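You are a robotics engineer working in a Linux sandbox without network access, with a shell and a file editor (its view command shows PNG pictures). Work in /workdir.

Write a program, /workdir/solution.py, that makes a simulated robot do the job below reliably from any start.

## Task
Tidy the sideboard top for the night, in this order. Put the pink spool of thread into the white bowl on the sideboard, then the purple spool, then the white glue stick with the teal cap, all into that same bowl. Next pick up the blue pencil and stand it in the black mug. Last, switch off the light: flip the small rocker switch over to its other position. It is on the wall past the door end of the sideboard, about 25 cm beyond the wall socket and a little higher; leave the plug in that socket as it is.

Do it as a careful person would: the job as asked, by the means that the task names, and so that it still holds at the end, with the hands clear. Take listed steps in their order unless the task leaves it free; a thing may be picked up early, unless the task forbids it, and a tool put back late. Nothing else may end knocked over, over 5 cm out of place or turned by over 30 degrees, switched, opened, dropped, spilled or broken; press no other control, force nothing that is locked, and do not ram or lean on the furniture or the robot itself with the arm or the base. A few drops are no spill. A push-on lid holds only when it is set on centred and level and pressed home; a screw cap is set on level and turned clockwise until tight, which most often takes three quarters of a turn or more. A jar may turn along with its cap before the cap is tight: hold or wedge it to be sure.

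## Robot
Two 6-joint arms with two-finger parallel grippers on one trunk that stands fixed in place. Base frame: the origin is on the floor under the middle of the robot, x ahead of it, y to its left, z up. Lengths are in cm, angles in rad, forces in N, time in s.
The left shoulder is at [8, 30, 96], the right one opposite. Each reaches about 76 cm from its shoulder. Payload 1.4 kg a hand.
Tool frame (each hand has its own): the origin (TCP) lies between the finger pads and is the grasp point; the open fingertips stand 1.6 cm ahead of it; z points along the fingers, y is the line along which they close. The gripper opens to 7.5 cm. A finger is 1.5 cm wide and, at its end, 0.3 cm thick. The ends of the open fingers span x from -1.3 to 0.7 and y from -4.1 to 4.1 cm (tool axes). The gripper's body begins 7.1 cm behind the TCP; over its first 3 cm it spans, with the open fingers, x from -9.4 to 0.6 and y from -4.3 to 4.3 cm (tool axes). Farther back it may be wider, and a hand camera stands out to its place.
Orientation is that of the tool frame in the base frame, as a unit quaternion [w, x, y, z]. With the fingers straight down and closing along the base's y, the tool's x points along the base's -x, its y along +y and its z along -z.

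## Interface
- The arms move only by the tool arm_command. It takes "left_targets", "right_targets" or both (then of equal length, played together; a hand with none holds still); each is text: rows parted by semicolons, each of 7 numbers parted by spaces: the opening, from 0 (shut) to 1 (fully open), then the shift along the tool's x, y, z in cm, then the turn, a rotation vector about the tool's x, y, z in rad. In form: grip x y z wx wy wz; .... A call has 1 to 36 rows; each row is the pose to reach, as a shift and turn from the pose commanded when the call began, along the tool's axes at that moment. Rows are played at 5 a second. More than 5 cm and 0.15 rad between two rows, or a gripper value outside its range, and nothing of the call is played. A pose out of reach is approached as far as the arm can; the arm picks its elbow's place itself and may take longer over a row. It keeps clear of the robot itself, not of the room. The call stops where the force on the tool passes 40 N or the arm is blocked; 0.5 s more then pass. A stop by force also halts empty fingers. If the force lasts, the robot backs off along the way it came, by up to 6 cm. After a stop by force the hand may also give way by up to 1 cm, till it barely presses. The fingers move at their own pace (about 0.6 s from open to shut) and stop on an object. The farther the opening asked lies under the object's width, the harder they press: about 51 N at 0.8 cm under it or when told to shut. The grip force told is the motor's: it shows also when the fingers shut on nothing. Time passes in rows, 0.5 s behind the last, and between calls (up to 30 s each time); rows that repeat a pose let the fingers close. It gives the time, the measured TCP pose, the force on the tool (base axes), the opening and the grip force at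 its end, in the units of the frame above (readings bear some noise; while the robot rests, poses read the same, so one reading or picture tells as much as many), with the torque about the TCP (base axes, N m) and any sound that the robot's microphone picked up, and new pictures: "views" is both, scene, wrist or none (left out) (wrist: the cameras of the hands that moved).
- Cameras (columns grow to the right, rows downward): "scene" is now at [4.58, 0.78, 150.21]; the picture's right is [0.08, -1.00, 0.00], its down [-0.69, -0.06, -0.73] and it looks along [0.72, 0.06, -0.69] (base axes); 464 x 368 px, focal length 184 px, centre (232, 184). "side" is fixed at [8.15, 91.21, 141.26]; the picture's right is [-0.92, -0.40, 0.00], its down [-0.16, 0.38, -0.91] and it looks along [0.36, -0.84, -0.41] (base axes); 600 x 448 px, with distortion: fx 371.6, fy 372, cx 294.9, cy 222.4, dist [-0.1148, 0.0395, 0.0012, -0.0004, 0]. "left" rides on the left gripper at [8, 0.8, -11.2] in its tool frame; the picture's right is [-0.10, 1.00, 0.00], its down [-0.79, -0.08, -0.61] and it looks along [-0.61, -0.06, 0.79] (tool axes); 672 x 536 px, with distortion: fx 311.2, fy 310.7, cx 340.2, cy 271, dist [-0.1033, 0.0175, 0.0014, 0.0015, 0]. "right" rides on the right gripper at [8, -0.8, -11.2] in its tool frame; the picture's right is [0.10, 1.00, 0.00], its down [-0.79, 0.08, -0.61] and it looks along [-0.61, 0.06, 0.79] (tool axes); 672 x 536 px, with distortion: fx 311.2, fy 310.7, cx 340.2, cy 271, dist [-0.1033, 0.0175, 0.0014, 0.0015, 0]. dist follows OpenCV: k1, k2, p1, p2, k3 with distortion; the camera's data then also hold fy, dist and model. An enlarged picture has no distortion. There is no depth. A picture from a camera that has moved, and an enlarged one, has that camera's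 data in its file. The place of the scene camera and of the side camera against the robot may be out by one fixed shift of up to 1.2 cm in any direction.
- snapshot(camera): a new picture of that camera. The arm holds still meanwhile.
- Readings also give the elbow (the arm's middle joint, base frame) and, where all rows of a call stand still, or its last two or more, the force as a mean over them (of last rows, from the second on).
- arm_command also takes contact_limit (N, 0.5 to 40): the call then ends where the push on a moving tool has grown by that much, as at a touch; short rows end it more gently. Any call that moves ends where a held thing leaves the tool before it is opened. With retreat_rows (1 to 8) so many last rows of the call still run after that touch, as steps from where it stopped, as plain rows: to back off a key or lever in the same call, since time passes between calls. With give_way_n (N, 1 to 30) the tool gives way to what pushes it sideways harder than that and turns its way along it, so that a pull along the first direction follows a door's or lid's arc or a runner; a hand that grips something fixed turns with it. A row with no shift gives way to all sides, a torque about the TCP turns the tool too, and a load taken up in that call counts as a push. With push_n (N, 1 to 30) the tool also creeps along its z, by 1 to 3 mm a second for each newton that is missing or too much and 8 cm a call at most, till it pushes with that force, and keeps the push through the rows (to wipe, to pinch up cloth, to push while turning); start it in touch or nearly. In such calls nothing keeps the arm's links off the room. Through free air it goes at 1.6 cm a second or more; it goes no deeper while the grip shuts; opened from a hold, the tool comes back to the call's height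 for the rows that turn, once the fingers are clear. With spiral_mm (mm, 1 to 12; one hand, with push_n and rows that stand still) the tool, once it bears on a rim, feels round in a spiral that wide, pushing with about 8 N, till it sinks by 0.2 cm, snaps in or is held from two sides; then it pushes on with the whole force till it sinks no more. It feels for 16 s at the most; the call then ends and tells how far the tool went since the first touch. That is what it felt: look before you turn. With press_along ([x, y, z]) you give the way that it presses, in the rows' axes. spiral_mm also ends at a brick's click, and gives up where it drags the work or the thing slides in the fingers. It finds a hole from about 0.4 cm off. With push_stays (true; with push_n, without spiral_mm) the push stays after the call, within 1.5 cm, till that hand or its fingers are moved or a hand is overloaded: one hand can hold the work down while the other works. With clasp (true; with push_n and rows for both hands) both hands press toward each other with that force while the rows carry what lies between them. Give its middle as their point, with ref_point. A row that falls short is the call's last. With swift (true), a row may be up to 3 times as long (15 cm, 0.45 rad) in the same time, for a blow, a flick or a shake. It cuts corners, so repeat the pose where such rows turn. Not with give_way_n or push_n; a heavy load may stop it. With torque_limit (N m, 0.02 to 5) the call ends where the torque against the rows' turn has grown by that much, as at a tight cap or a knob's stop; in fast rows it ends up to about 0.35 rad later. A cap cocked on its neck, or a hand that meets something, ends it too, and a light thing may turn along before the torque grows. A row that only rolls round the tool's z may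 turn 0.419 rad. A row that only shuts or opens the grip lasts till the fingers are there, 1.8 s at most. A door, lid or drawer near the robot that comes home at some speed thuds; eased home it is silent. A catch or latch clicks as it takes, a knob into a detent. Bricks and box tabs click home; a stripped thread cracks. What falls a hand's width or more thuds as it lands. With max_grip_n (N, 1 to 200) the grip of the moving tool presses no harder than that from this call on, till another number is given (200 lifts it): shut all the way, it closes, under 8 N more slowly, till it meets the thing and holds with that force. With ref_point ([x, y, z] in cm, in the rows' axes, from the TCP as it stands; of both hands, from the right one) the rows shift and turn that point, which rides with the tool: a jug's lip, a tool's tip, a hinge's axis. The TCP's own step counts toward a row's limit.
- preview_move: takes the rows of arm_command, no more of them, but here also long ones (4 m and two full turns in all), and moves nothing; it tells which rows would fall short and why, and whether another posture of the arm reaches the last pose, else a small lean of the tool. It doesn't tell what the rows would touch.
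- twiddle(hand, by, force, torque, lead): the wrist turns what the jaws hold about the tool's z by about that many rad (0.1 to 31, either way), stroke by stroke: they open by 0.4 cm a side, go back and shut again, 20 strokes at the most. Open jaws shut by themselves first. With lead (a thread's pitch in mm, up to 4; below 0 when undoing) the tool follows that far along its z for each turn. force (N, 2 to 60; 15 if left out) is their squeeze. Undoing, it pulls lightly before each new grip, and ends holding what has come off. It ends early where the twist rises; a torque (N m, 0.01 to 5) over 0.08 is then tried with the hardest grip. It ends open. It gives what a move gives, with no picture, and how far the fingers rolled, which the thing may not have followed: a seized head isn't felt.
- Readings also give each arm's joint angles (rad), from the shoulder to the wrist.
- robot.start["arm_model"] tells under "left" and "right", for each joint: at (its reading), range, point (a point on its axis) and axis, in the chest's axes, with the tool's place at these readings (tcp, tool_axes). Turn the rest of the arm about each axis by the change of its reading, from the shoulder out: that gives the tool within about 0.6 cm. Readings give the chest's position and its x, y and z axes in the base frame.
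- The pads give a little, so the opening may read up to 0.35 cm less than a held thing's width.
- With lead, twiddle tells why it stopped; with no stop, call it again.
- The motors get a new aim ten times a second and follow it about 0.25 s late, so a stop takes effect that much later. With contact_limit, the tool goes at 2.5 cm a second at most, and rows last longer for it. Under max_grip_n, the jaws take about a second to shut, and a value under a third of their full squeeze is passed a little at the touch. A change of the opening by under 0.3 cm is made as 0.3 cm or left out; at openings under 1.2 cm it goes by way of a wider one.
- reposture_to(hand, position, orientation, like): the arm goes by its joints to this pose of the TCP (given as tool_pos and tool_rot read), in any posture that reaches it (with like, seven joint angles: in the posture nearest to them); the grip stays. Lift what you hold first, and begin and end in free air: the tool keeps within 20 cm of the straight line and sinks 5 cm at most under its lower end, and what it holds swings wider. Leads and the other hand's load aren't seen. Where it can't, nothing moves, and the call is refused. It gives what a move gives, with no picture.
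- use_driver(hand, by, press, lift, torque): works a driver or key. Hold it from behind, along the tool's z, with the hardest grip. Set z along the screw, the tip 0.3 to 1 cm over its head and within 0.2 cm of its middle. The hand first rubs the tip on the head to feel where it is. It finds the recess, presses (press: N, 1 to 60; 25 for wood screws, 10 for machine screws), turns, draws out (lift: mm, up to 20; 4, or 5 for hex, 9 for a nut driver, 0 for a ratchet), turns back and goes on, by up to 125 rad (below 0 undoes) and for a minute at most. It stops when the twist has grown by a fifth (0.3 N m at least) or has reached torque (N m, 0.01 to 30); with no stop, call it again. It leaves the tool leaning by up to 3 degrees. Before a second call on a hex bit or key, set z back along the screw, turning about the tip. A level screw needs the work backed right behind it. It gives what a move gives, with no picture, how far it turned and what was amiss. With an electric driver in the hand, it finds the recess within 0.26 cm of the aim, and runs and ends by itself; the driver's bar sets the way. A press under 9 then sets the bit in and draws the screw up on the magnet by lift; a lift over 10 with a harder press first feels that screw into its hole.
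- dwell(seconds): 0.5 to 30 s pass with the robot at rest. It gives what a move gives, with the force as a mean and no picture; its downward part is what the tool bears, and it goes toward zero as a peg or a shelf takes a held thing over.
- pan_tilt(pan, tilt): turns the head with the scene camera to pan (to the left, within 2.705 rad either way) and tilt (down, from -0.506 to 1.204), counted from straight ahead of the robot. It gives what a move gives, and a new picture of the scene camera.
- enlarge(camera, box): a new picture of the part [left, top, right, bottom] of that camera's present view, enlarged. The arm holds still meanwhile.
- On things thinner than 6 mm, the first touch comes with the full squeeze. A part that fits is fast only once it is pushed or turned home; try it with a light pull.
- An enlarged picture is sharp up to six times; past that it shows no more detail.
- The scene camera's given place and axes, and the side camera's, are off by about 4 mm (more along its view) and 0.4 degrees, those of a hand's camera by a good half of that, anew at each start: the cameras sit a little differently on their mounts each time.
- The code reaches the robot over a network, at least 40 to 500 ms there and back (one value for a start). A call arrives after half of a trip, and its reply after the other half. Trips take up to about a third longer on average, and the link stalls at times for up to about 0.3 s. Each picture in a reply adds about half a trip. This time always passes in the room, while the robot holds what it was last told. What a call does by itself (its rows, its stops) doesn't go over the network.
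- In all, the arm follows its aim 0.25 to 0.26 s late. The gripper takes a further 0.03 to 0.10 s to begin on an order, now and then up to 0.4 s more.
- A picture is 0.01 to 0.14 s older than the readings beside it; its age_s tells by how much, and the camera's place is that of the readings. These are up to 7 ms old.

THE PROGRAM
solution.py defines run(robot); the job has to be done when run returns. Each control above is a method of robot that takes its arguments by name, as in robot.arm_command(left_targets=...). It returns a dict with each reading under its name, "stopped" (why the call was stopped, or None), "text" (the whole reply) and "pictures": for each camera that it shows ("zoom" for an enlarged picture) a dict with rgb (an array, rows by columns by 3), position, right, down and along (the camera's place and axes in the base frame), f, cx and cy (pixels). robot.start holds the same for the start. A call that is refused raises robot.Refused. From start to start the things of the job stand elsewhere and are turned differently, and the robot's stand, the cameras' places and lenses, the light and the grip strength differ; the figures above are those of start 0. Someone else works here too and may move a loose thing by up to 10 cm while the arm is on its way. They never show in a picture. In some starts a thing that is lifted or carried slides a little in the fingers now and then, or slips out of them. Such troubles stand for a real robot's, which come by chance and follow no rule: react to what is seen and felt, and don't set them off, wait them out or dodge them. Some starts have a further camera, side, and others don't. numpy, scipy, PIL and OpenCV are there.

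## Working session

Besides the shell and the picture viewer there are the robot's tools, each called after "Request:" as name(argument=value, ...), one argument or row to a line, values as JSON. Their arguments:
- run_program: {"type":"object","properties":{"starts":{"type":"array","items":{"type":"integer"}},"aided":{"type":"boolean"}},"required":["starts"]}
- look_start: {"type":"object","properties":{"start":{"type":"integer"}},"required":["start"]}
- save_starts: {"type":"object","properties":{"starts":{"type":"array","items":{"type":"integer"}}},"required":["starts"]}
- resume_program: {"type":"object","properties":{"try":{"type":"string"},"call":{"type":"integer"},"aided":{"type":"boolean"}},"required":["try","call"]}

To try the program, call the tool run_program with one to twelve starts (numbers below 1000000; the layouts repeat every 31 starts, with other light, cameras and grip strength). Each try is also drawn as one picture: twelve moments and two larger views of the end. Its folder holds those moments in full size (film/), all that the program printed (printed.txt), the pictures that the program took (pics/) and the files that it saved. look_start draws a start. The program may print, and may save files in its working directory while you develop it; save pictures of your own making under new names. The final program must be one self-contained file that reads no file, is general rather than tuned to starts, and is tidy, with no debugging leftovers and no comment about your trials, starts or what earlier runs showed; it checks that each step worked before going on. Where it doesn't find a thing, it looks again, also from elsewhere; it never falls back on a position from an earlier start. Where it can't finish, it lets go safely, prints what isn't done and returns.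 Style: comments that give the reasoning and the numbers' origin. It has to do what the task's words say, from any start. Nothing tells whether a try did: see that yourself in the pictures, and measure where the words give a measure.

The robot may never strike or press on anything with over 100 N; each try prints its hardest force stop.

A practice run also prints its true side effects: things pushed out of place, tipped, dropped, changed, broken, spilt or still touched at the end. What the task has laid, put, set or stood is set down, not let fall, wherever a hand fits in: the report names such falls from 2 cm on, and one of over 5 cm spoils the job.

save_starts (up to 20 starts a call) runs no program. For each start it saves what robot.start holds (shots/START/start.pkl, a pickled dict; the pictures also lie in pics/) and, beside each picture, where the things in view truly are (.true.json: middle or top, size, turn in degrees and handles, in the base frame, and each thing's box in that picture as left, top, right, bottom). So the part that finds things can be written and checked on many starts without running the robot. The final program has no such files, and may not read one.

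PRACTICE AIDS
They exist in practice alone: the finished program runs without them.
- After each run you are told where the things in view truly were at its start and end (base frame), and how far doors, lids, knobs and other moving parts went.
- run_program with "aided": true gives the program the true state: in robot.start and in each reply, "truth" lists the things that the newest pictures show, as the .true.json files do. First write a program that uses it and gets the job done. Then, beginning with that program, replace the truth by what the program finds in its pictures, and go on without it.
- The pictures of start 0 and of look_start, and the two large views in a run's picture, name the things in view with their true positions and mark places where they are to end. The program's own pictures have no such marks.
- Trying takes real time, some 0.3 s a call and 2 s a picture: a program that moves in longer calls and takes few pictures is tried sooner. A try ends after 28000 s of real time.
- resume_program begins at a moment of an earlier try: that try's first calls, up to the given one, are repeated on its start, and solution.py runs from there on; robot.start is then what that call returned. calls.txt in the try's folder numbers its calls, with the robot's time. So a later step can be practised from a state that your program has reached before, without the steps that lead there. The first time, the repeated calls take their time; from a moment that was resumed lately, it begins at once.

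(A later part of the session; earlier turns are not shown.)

```bash
cd /workdir && ls && wc -l dev/p1_sight.py dev/p2_job.py && cat dev/p1_sight.py
```

```text
dev
dev_v1
layouts.png
left.png
m.png
mont.py
ov.sh
pics
right.png
runs
shots
solution.py
start0
tab.py
tr.sh
  611 dev/p1_sight.py
  991 dev/p2_job.py
 1602 total
"""Tidy the sideboard: spools and glue stick into the bowl, pencil into the mug, light off.

The head camera surveys the top before every step and checks it afterwards. It is good to
about 1.5 cm, so the last centimetres are steered by the hand's own camera. The hand is truly
turned by several degrees against its readings; the room's straight edges tell by how much.
Lengths are in cm and angles in rad, in the base frame, unless a comment says otherwise.
"""
from copy import copy
from dataclasses import dataclass, replace
from itertools import combinations_with_replacement, product

import cv2
import numpy as np
from scipy.spatial.transform import Rotation

UP = np.array([0.0, 0.0, 1.0])
TOP = 80.0  # the sideboard's height
DRIFT = 2.0  # a hand's error changes by less than this from one posture to another


@dataclass(frozen=True)
class Shape:
    """A round thing's measured size, and the colour by which it is told."""
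    radius: float
    length: float
    hue: tuple = ()  # degrees, from and to, after white balance
    saturations: tuple = ()  # the least that counts as that colour; each of them is tried
    parts: tuple = ()  # (radius, from, to) along the axis from the middle; the coloured one first


PINK, PURPLE, GLUE = "pink spool", "purple spool", "glue stick"
PENCIL, BOWL, MUG, SWITCH = "pencil", "bowl", "mug", "light switch"
ORDER = (PINK, PURPLE, GLUE, PENCIL)
SPOOL_PARTS = ((1.24, -1.65, 1.65), (1.4, 1.7, 2.15), (1.4, -2.15, -1.7))
SHAPES = {
    PINK: Shape(1.4, 4.3, (315, 353), (0.22,), SPOOL_PARTS),
    PURPLE: Shape(1.4, 4.3, (246, 300), (0.25,), SPOOL_PARTS),
    # The iron has the cap's hue, but a saturation under 0.38 where the cap has 0.45 and more.
    GLUE: Shape(1.25, 9.7, (160, 205), (0.3, 0.37, 0.43), ((1.2, 1.05, 4.75), (1.2, -4.85, 1.05))),
    PENCIL: Shape(0.4, 17.2, (208, 240), (0.22, 0.1)),  # a glint may bleach half of it
    BOWL: Shape(7.05, 6.1),
    MUG: Shape(3.85, 9.5),
}
SPOOL_BORE = 0.32  # its radius
IRON_BODY, IRON_HANDLE = 8.5, 15.7  # heights; the handle lies 3.5 cm within the body's outline
BOWL_PROFILE = np.array([(0, 0.45), (4.2, 0.55), (6.0, 3.3), (6.9, 6.1)])  # inside: radius, height
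BOWL_FLOOR = MUG_FLOOR = 0.5  # height of their inner floors
MUG_INSIDE = 3.5  # its inner radius
MUG_HANDLE = 7.7  # how far the handle stands out from the mug's axis
PENCIL_PAINT = 13.5  # length of the blue part, which ends 1.6 cm short of the point
PLATE = 8.4  # side of the switch's square plate
ROCKER = (4.3, 5.5)  # the rocker's width and height
ROCKER_PROUD = 0.9  # how far its middle stands out from the plate


@dataclass(frozen=True)
class Thing:
    """Where a thing is. The axis points to a glue stick's cap and to a pencil's point."""
    centre: np.ndarray
    axis: np.ndarray
    score: float = 1.0  # how well the picture matched, 0 to 1

    def shifted(self, shift):
        return replace(self, centre=self.centre + shift)

    def placed(self, position, axes):
        """A thing that is given in tool axes, in the base frame."""
        return Thing(position + axes @ self.centre, axes @ self.axis)

    @property
    def upright(self):
        return abs(self.axis[2]) > 0.9


def best_of(things):
    return max(filter(None, things), key=lambda thing: thing.score, default=None)


class Setback(Exception):
    """A step went wrong in a way that a fresh look and a new attempt may mend."""


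# ---------------------------------------------------------------- geometry

def norm(vectors):
    return np.linalg.norm(vectors, axis=-1)


def unit(vectors):
    return vectors / np.maximum(norm(vectors), 1e-9)[..., None]


def flat(vectors):
    return vectors * np.array([1.0, 1.0, 0.0])


def heading(angle):
    return np.stack([np.cos(angle), np.sin(angle), np.zeros_like(angle)], -1)


def bearing(vectors):
    return np.arctan2(vectors[..., 1], vectors[..., 0])


def turn(rotation_vector):
    return Rotation.from_rotvec(rotation_vector).as_matrix()


def turn_vector(matrix):
    return Rotation.from_matrix(matrix).as_rotvec()


def grid(*values):
    """All combinations of the values, one array for each argument."""
    return [column.ravel() for column in np.meshgrid(*values, indexing="ij")]


def hand_axes(yaw, tilt):
    """Tool axes that close level, the fingers swung from straight down by tilt towards yaw."""
    angles = np.stack(np.broadcast_arrays(yaw, -tilt), -1)
    return Rotation.from_euler("ZY", angles).as_matrix() @ np.diag([-1.0, 1.0, -1.0])


HAND_CAMERA = np.array([8.0, 0.0, -11.2])  # in tool axes


def hand_spheres(opening):
    """The hand as spheres (x, y, z, radius) in tool axes: left finger, right finger, the rest."""
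    finger = []
    for back in np.arange(0.15, 8.5, 0.8):
        # A finger is a wedge: flat on the camera's side, widening at 42 degrees on the other,
        # and thickening from 0.3 cm at the tip to 2.6 cm at the root.
        radius = min(0.15 + 0.16 * back, 1.3)
        far = -9.7 if back > 7 else -0.8 - 0.9 * back
        for x in np.linspace(0.7 - radius, far + radius, 2 + int(back / 1.6)):
            finger.append((x, opening / 2 + radius, 1.6 - back, radius))
    finger = np.array(finger)
    body = [(x, y, -8.6, 1.5) for x in (-7.9, -5.6, -3.2, -0.9) for y in (-2.8, 0, 2.8)]
    body += [(0.0, y, -7.2, 0.9) for y in (-3.4, -1.7, 0, 1.7, 3.4)]
    wrist = [(-4.4, 0, -12.5, 3.2), (-4.4, 0, -17.5, 5.0), (-4.4, 0, -23.0, 6.5)]
    camera = [(x, 0, -12.6, 0.9) for x in (0, 2, 4, 6)] + [(8.6, 0, -12.4, 2.4)]
    return finger, finger * [1, -1, 1, 1], np.array(body + wrist + camera)


def thing_spheres(name, thing):
    """A cylinder as spheres: small ones round the edges of its ends, large ones along it."""
    shape, half = SHAPES[name], SHAPES[name].length / 2
    across = unit(np.cross(thing.axis, [0.3, 0.9, 0.1]))
    ring = turn(np.outer(np.arange(8) * np.pi / 4, thing.axis)) @ across * shape.radius
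    spheres = [(*(thing.centre + end * thing.axis + offset), 0.0)
               for end in (-half, half) for offset in ring]
    for along in np.linspace(-1, 1, int(shape.length)) * (half - shape.radius):
        spheres.append((*(thing.centre + along * thing.axis), shape.radius))
    return np.array(spheres)


# ---------------------------------------------------------------- pictures

class View:
    """A picture without lens distortion, and the camera that took it."""

    def __init__(self, picture):
        self.rgb = picture["rgb"]
        self.position = np.array(picture["position"], float)
        axes = np.column_stack([picture["right"], picture["down"], picture["along"]])
        self.axes = Rotation.from_matrix(axes).as_matrix()
        self.raw_size = np.array(self.rgb.shape[1::-1])
        self.lens = np.array([[picture["f"], 0, picture["cx"] - 0.5],
                              [0, picture.get("fy", picture["f"]), picture["cy"] - 0.5],
                              [0, 0, 1.0]])
        self.raw_lens = self.lens.copy()
        self.distortion = np.array(picture.get("dist", np.zeros(5)), float)
        self.blind = np.zeros(self.rgb.shape[:2], np.uint8)  # where the room isn't seen
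        if self.distortion.any():
            margin = self.raw_size // 16  # straightened, the picture is that much larger
            self.lens[:2, 2] += margin
            maps = cv2.initUndistortRectifyMap(self.raw_lens, self.distortion, None, self.lens,
                                               tuple(self.raw_size + 2 * margin), cv2.CV_32FC1)
            self.rgb = cv2.remap(self.rgb, *maps, cv2.INTER_LINEAR, None, cv2.BORDER_REPLICATE)
            self.blind = cv2.remap(self.blind, *maps, cv2.INTER_NEAREST, None,
                                   cv2.BORDER_CONSTANT, 1)
        self.hsv = self._balanced_hsv()

    def _balanced_hsv(self):
        """Top and walls are white, so the brightest unclipped pixels show the colour cast."""
        pixels = self.rgb[::4, ::4].reshape(-1, 3).astype(float)
        pale = pixels[(pixels.max(1) < 250) & (pixels.min(1) > 0.65 * pixels.max(1))]
        white = np.ones(3) * 255
        if len(pale) > 50:
            white = np.median(pale[pale.sum(1) >= np.percentile(pale.sum(1), 60)], 0)
        smooth = cv2.GaussianBlur(self.rgb.astype(np.float32), (0, 0), 0.7)
        return cv2.cvtColor((smooth / np.maximum(white, 1)).astype(np.float32), cv2.COLOR_RGB2HSV)

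    def coloured(self, shape, saturation):
        """Pixels of a thing's colour, out to where half of that colour is left."""
        hue, share, value = cv2.split(self.hsv)
        chroma = share * value * ((hue > shape.hue[0]) & (hue < shape.hue[1]))
        core = chroma * ((share > saturation) & (chroma > 0.08))  # near black, hue is only noise
        # Blur mixes chroma in proportion, so half of the chroma nearby marks the true edge.
        near = cv2.dilate(core, np.ones((3, 3))) > 0
        return near & (chroma > 0.5 * cv2.dilate(core, np.ones((5, 5))))

    def project(self, points):
        seen = (points - self.position) @ self.axes @ self.lens.T
        return seen[..., :2] / np.maximum(seen[..., 2:], 0.1)

    def rays(self, pixels):
        pixels = np.concatenate([pixels, np.ones_like(pixels[..., :1])], -1)
        return unit(pixels @ np.linalg.inv(self.lens).T @ self.axes.T)

    def at_height(self, pixels, height):
        """Where the pixels' rays meet a level plane; far away if they never do."""
        rays = self.rays(pixels)
        reach = (height - self.position[2]) / np.where(rays[..., 2] == 0, 1e-9, rays[..., 2])
        return self.position + rays * np.where(reach > 0, reach, 1e4)[..., None]

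    def sample(self, image, points, outside):
        pixels = np.clip(self.project(points), -9, 9999).astype(np.float32)[None]
        return cv2.remap(image, pixels, None, cv2.INTER_NEAREST, None, cv2.BORDER_CONSTANT,
                         outside)[0]

    def box_round(self, centre, half):
        """The box, in the camera's own pixels, that holds a block with these half sizes."""
        corners = centre + np.array(list(product((-1, 1), repeat=3))) * half
        local = (corners - self.position) @ self.axes
        local[:, 2] = np.maximum(local[:, 2], 1)
        pixels = cv2.projectPoints(local, np.zeros(3), np.zeros(3), self.raw_lens,
                                   self.distortion)[0][:, 0]
        low = np.clip(pixels.min(0), 0, self.raw_size - 24)
        high = np.clip(pixels.max(0), low + 24, self.raw_size)
        return [int(value) for value in (*low, *high)]

    def mask_out(self, spheres):
        """Mark the outline of these spheres (base frame) as blind."""
        depth = (spheres[:, :3] - self.position) @ self.axes[:, 2]
        spheres, depth = spheres[depth > 2], depth[depth > 2]
        if len(spheres):
            size = (spheres[:, 3] + 0.25) * self.lens[0, 0] / depth  # 0.25: the mount's play
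            ring = heading(np.arange(8) * np.pi / 4)[:, :2]
            points = self.project(spheres[:, :3])[:, None] + size[:, None, None] * ring
            hull = cv2.convexHull(points.reshape(-1, 2).astype(np.int32))
            cv2.fillConvexPoly(self.blind, hull, 1)

    def flattened(self, origin, first, second, half, cell):
        """The picture and its blind parts as they lie on a plane, and each cell's place."""
        count = np.ceil(np.array(half) / cell).astype(int)
        corner = origin - cell * (count[0] * first + count[1] * second)
        plane = np.column_stack([cell * first, cell * second, corner - self.position])
        to_picture = self.axes.T @ plane
        size, flags = tuple(2 * count + 1), cv2.INTER_LINEAR | cv2.WARP_INVERSE_MAP
        image = cv2.warpPerspective(self.rgb.astype(np.float32), self.lens @ to_picture, size,
                                    flags=flags, borderMode=cv2.BORDER_REPLICATE)
        blind = cv2.warpPerspective(self.blind.astype(np.float32), self.lens @ to_picture, size,
                                    flags=flags, borderValue=1) > 0
        cells = np.dstack([*np.meshgrid(*map(np.arange, size)), np.ones(size[::-1])])
        return image, blind | (cells @ to_picture[2] < 1), self.position + cells @ plane.T


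def align_with_room(view, room, guesses, spread):
    """The turn of the camera that makes the picture's edges run along the room's three axes.

    An edge runs along an axis when the plane through it and the camera holds that axis. The
    best of the guessed rotation vectors is refined, and returned with its covariance. Spread
    is the covariance beforehand; it holds the turn down about axes on which edges say little.
    """
    nothing_learnt, stiffness = (np.zeros(3), np.eye(3)), np.linalg.inv(spread)
    grey = (255 * (cv2.cvtColor(view.rgb, cv2.COLOR_RGB2GRAY) / 255) ** 0.6).astype(np.uint8)
    found = cv2.createLineSegmentDetector(quant=1.0).detect(grey)[0]
    if found is None:
        return nothing_learnt
    ends = found.reshape(-1, 2, 2).astype(float)
    length = norm(ends[:, 1] - ends[:, 0])
    column, row = np.clip(ends.mean(1), 0, np.array(grey.shape[::-1]) - 1).astype(int).T
    keep = (length > 22) & (cv2.dilate(view.blind, np.ones((9, 9)))[row, column] == 0)
    rays, length = view.rays(ends[keep]), length[keep]
    if len(length) < 8:
        return nothing_learnt
    normals = unit(np.cross(rays[:, 0], rays[:, 1]))
    # An edge's ends are good to 0.3 px; the coarse search also allows for its 1 degree steps.
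    miss = np.abs(room.T @ turn(guesses) @ normals.T).min(1)
    votes = (length * np.exp(-0.5 * (miss / np.hypot(0.6 / length, 0.008)) ** 2)).sum(1)
    votes *= np.exp(-0.02 * (guesses @ stiffness * guesses).sum(1))
    correction = turn(guesses[votes.argmax()])
    noise = np.hypot(0.3 / length, 0.002)
    for cutoff in (3.0,) * 5 + (1.5,) * 7:
        turned = normals @ correction.T
        axis = room.T[np.abs(turned @ room).argmin(1)]
        miss, slope = (turned * axis).sum(1), np.cross(turned, axis)
        weighted = slope.T / (noise * (1 + (miss / noise / cutoff) ** 2)) ** 2
        step = np.linalg.solve(weighted @ slope + stiffness,
                               weighted @ miss + stiffness @ turn_vector(correction))
        correction = turn(-step) @ correction
    # However many edges agree, the lens and the mount leave some 0.15 degrees.
    return (turn_vector(correction),
            np.linalg.inv(weighted @ slope + np.eye(3)) + np.radians(0.15) ** 2 * np.eye(3))


# ---------------------------------------------------------------- finding things

def ray_entry(origin, rays, thing, part):
    """How far along each ray it enters one cylindrical part of a thing; inf if it doesn't."""
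    radius, start, end = part
    offset = origin - thing.centre
    height, climb = offset @ thing.axis, rays @ thing.axis + 1e-9
    offset, across = offset - height * thing.axis, rays - np.outer(climb, thing.axis)
    a, b = (across ** 2).sum(1) + 1e-12, across @ offset
< truncated lines 326-356 >
...he two are equally large. So
        it does when the camera looks nearly level, where the height says little about distance.
        """
        view, middle = self.view, self.pixels[self.seen].mean(0)
        to_colour = np.mean(self.shape.parts[0][1:]) * axis
        colour = view.at_height(middle, height + to_colour[2])
        if view.rays(middle)[2] > -0.35:
            by_size, colour = True, view.position + 15 * view.rays(middle)
        for _ in range(8 if by_size else 2):
            drawn = self.drawn(Thing(colour - to_colour, axis)) & self.open
            if not drawn.any():
                break
            wanted = view.project(colour) + middle - self.pixels[drawn].mean(0)
            reach = norm(colour - view.position) * np.sqrt(drawn.sum() / self.seen.sum())
            colour = (view.position + reach * view.rays(wanted) if by_size
                      else view.at_height(wanted, colour[2]))
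        thing = Thing(colour - to_colour, axis)
        drawn = self.drawn(thing)
        # A sliver fits nearly anywhere, so what is hidden counts as half a miss.
        weights = np.where(self.open, 1.0, 0.5)
        overlap = (drawn & self.seen).sum() / max(weights[drawn | self.seen].sum(), 1)
        return replace(thing, score=overlap * (abs(thing.centre[2] - height) < 2.5))


def patches(view, name):
    """The largest blobs of a thing's colour."""
    shape = SHAPES[name]
    for saturation in shape.saturations:
        mask = view.coloured(shape, saturation).astype(np.uint8)
        outlines = cv2.findContours(mask, cv2.RETR_EXTERNAL, cv2.CHAIN_APPROX_SIMPLE)[0]
        for outline in sorted(outlines, key=cv2.contourArea, reverse=True)[:6]:
            if cv2.contourArea(outline) >= 12:
                # A cap is convex, so its hull restores what a highlight takes out of it.
                outline = cv2.convexHull(outline) if name == GLUE else outline
                yield Patch(view, shape, cv2.drawContours(np.zeros_like(mask), [outline], 0, 1, -1))


def cap_first(view, thing):
    """A lying glue stick's cap looks alike both ways round; teal print marks its body."""
    to_cap = np.mean(SHAPES[GLUE].parts[0][1:]) * thing.axis
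    ways = thing, replace(thing, centre=thing.centre + 2 * to_cap, axis=-thing.axis)
    teal = view.coloured(SHAPES[GLUE], 0.12).astype(np.uint8)
    along, across = grid(np.linspace(-4, 0.3, 30), np.linspace(-1, 1, 11))

    def marks(way):
        points = way.centre + np.outer(along, way.axis) + np.outer(across, np.cross(UP, way.axis))
        return view.sample(teal, points + 0.6 * UP, 0).sum()
    return max(ways, key=marks)


def find_cylinder(view, name, allowed):
    """A spool or the glue stick, standing or lying on the top, at a place that is allowed."""
    shape, found = SHAPES[name], []
    for patch in patches(view, name):
        def lying(angles):
            return best_of(patch.fit(heading(angle), TOP + shape.radius) for angle in angles)

        standing = patch.fit(UP, TOP + shape.length / 2)
        if not allowed(standing.centre):
            continue
        found.append((standing.score + 0.08, standing))  # in doubt, it still stands
        if 0.2 < standing.score < 0.85:
            best = lying(np.arange(12) * np.pi / 12)
            if best.score > 0.4:
                best = lying(bearing(best.axis) + np.radians(np.arange(-9, 10, 3)))
                found.append((best.score, cap_first(view, best) if name == GLUE else best))
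    best = max(found, key=lambda pair: pair[0], default=(0, None))[1]
    return best if best and best.score > 0.45 else None


def still_shows(view, name, thing):
    """Whether a thing's colour shows where it is thought to be, though partly hidden."""
    shape = SHAPES[name]
    span = np.array([-1, 1]) * (PENCIL_PAINT / 2 - 1.5) if name == PENCIL else shape.parts[0][1:]
    points = thing.centre + np.outer(np.linspace(*span, 30), thing.axis)
    reach = int(1.4 * view.lens[0, 0] / norm(thing.centre - view.position))  # 0.7 cm each way
    colour = cv2.dilate(view.coloured(shape, min(shape.saturations)).astype(np.uint8),
                        np.ones((reach, reach)))
    shows, in_view = view.sample(colour, points, 0) > 0, view.sample(view.blind, points, 1) == 0
    # Nothing hides a lying pencil but the fingers, whereas a spool may be behind another.
    return shows.sum() > max(6, (0.85 if name == PENCIL else 0.4) * in_view.sum())


def find_within(view, name, vessel_name, vessel):
    """The pixel at which a thing's colour shows through a vessel's mouth, if it does."""
    shape, mouth = SHAPES[name], SHAPES[vessel_name]
    mask = view.coloured(shape, np.median(shape.saturations))
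    pixels = np.argwhere(mask)[:, ::-1].astype(float)
    points = view.at_height(pixels, vessel.centre[2] + mouth.length / 2)
    inside = norm(flat(points - vessel.centre)) < mouth.radius - 0.4
    area = inside.sum() * (norm(vessel.centre - view.position) / view.lens[0, 0]) ** 2
    return pixels[inside].mean(0) if area > 0.6 else None  # square cm; glints are smaller


def size_up(view, name, thing):
    """Refine a cylinder's place in all three directions from an enlarged picture."""
    fits = [patch.fit(thing.axis, thing.centre[2], by_size=True) for patch in patches(view, name)]
    # Only a whole, well matched blob tells the distance.
    return best_of(fit for fit in fits if fit.score > 0.88 and norm(fit.centre - thing.centre) < 4)


def find_pencil(view, saturation):
    """The pencil lying on the top: the longest straight, thin run of blue."""
    shape = SHAPES[PENCIL]
    pixels = np.argwhere(view.coloured(shape, saturation))[:, ::-1].astype(float)
    points = view.at_height(pixels, TOP + shape.radius)
    points = points[norm(points - view.position) < 130]
    # One point for each 1 mm cell, so that near and far parts weigh alike.
    points = np.unique(np.round(points, 1), axis=0)
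    if len(points) < 30:
        return None
    best = np.zeros(len(points), bool)
    for first, second in np.random.default_rng(0).choice(points, (200, 2)):
        if 3 < norm(second - first) < PENCIL_PAINT:
            offset, axis = points - (first + second) / 2, unit(second - first)
            on_line = (norm(np.cross(offset, axis)) < 0.55) & (norm(offset) < 0.7 * PENCIL_PAINT)
            best = max(best, on_line, key=np.sum)
    if best.sum() < 30:
        return None
    for _ in range(2):
        middle = points[best].mean(0)
        axis = unit(flat(np.linalg.svd(points[best] - middle, full_matrices=False)[2][0]))
        along = (points - middle) @ axis
        aside = np.where(abs(along) < 0.65 * PENCIL_PAINT, norm(np.cross(points - middle, axis)), 9)
        best = aside < 0.75
    if best.sum() < 0.85 * (aside < 2).sum():  # a part of something broader
        return None
    low, high = np.percentile(along[best], (0.5, 99.5))
    covered = len(np.unique(np.round(along[best] / 0.5))) * 0.5
    # Where one end is out of the picture or behind the hand, the other tells where it is.
    cut = view.sample(view.blind, middle + np.outer([low - 0.7, high + 0.7], axis), 1) > 0
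    if cut[0] != cut[1] and high - low < PENCIL_PAINT:
        low, high = (high - PENCIL_PAINT, high) if cut[0] else (low, low + PENCIL_PAINT)
    if covered < 0.4 * PENCIL_PAINT or abs(high - low - PENCIL_PAINT) > 2.5:
        return None
    middle = flat(middle + axis * (low + high) / 2) + (TOP + shape.radius) * UP
    # Bare wood follows the paint at the point, a grey ferrule at the other end.
    beyond = np.outer((high - low) / 2 + np.linspace(0.2, 0.9, 8), axis)
    warmth = np.ascontiguousarray(view.hsv[..., 1] * (abs(view.hsv[..., 0] - 30) < 25))
    if view.sample(warmth, middle - beyond, 0).sum() > view.sample(warmth, middle + beyond, 0).sum():
        axis = -axis
    centre = middle + axis * (PENCIL_PAINT / 2 + 1.6 - shape.length / 2)
    return Thing(centre, axis, min(covered / PENCIL_PAINT, 1.0))


def match_outline(view, origin, first, second, half, outline, contrast, cell):
    """Where on a plane the picture's edges best follow an outline, and how well (0 to 1).

    The outline holds (first, second, direction of the normal) for each of its points. Edges
    count by their direction, light to dark or dark to light, and fully from contrast (a
    change of brightness by that share for each cell) on. That finds white against white.
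    """
    size = int(abs(outline[:, :2]).max() / cell) + 2
    image, blind, places = view.flattened(origin, first, second, np.add(half, size * cell), cell)
    image = np.log(image + 25)
    image = cv2.GaussianBlur(image, (0, 0), 1.0) - cv2.GaussianBlur(image, (0, 0), 4.0)  # no shadows
    slope = cv2.Scharr(image, -1, 1, 0, scale=1 / 32) + 1j * cv2.Scharr(image, -1, 0, 1, scale=1 / 32)
    seen = 1 - cv2.dilate(blind.astype(np.float32), np.ones((5, 5)))
    edges = seen * (slope ** 2).mean(2) / ((abs(slope) ** 2).mean(2) + contrast ** 2)
    column, row = (np.round(outline[:, :2] / cell).astype(int) + size).T

    def along_outline(field, weights):
        template = np.zeros((2 * size + 1,) * 2, np.float32)
        np.add.at(template, (row, column), weights / len(outline))
        return cv2.matchTemplate(field.astype(np.float32), template, cv2.TM_CCORR)
    score = (along_outline(edges.real, np.cos(2 * outline[:, 2]))
             + along_outline(edges.imag, np.sin(2 * outline[:, 2])))
    score /= np.maximum(along_outline(seen, np.ones(len(outline))), 0.6)  # hidden parts abstain
    row, column = np.unravel_index(score.argmax(), score.shape)
    return places[row + size, column + size], float(score.max())


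def best_match(fits, share):
    """Edges are some cells wide, so neighbouring planes match nearly alike: take their middle."""
    places, scores = map(np.array, zip(*fits))
    best = scores.argmax()
    weights = np.maximum(scores - share * scores[best], 0) + 1e-9 * (scores == scores[best])
    # Only the unbroken run of good matches round the best one belongs to the same outline.
    runs = np.cumsum(weights == 0)
    return np.average(places, 0, weights * (runs == runs[best])), scores[best]


def circle(radius, count):
    angles = np.linspace(0, 2 * np.pi, count, endpoint=False)
    return np.column_stack([radius * heading(angles)[:, :2], angles])


def find_spool_top(view, near):
    """A standing spool close to a place, by its white end with the dark bore.

    That still shows where the bowl's rim or a neighbour hides the thread.
    """
    shape = SHAPES[PINK]
    outline = np.vstack([circle(shape.radius, 50), circle(SPOOL_BORE, 50)])
    top, score = match_outline(view, flat(near) + (TOP + shape.length) * UP, *np.eye(3)[:2],
                               (DRIFT, DRIFT), outline, 0.012, 0.06)
    value = np.ascontiguousarray(view.hsv[..., 2])
    bore, end = (np.median(view.sample(value, top + circle(radius, 12) * [1, 1, 0], 0))
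                 for radius in (0.1, 0.9))
    found = score > 0.55 and bore < 0.6 * end
    return Thing(top - shape.length / 2 * UP, UP, 0.9) if found else None


def find_vessel(view, name, near, half, heights=(0.0,)):
    """The bowl or the mug, by the circle of its rim, within half (x, y) of a place.

    With several heights, the rim's known size tells how far above or below the top it seems.
    """
    shape = SHAPES[name]
    # The bowl is white on white. The mug's black glaze ends within its rounded rim, at 3.7 cm.
    radius, contrast = (shape.radius, 0.006) if name == BOWL else (3.7, 0.05)
    rim, score = best_match([match_outline(view, flat(near) + (TOP + shape.length + extra) * UP,
                                           *np.eye(3)[:2], half, circle(radius, 180), contrast, 0.15)
                             for extra in heights], 0.94)
    # The mug's wall is black on the camera's side, but for glints and what is in front of it.
    facing = bearing(view.position - rim) + np.linspace(-1.0, 1.0, 15)
    wall = rim + shape.radius * heading(facing) - 2.5 * UP
    dark = np.mean(view.sample(np.ascontiguousarray(view.hsv[..., 2]), wall, 0) < 0.4) > 0.3
    if score < 0.3 or (name == MUG and not dark):
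        return None
    return Thing(rim - shape.length / 2 * UP, UP, score)


def find_iron(view):
    """The outline of the iron, the one tall obstacle and by far the largest teal thing.

    Its colour begins 1.6 cm above the top. Laid on that level, its picture gives the near side
    truly, and the far side too far away, which does no harm.
    """
    mask = view.coloured(SHAPES[GLUE], 0.17).astype(np.uint8)
    mask = cv2.morphologyEx(mask, cv2.MORPH_OPEN, np.ones((3, 3)))
    outlines = cv2.findContours(mask, cv2.RETR_EXTERNAL, cv2.CHAIN_APPROX_SIMPLE)[0]
    for outline in sorted(outlines, key=cv2.contourArea, reverse=True)[:1]:
        points = view.at_height(cv2.convexHull(outline)[:, 0].astype(float), TOP + 1.6)
        if 15 < norm(np.ptp(points, axis=0)) < 50:
            return points
    return None


def find_plate(view, room, near, half, depths, contrast, cell):
    """The middle of the switch's plate on a wall ahead; its known size tells the depth."""
    along = np.linspace(-0.46, 0.46, 40) * PLATE
    square = np.array([point for side, value in product((-PLATE / 2, PLATE / 2), along)
                       for point in ((side, value, 0), (value, side, np.pi / 2))])
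    sight = (near - view.position) / ((near - view.position) @ room[:, 0])
    fits = [match_outline(view, near + depth * sight, room[:, 1], UP, half, square, contrast, cell)
            for depth in depths]
    middle, score = best_match(fits, 0.93)
    return Thing(middle, room[:, 0], score) if score > 0.45 else None


def rocker_lean(view, room, plate):
    """By how much the rocker's upper half stands out farther than its lower half.

    Seen from one side, the white rocker's far edge lies the farther out on the dark plate the
    more it stands out. Returns None unless the rocker is seen whole and from the side.
    """
    cell = 0.04
    image, _, places = view.flattened(plate.centre, room[:, 1], UP, (PLATE / 2,) * 2, cell)
    grey = cv2.GaussianBlur(image.mean(2), (0, 0), 1.0)
    sight = (plate.centre - view.position) @ room
    if abs(sight[1]) < 0.15 * sight[0]:
        return None
    grey = grey if sight[1] > 0 else grey[:, ::-1]  # now the far edge is at high columns
    middle = grey.shape[0] // 2
    shift = int(ROCKER_PROUD * sight[2] / sight[0] / cell)
    rows = middle + shift + np.arange(-int(2.0 / cell), int(2.0 / cell) + 1)
    columns = slice(middle + int(1.5 / cell), middle + int(3.4 / cell))
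    drop = -np.gradient(grey, axis=1)[rows, columns]
    weights = np.maximum(drop - 0.6 * drop.max(1, keepdims=True), 0) + 1e-9
    edge = (weights * np.arange(drop.shape[1])).sum(1) / weights.sum(1)
    slope, start = np.polyfit(rows, edge, 1)
    if np.median(abs(edge - start - slope * rows)) * cell > 0.06 or drop.max(1).mean() < 2:
        return None
    return slope * ROCKER[1] * sight[0] / abs(sight[1])
```

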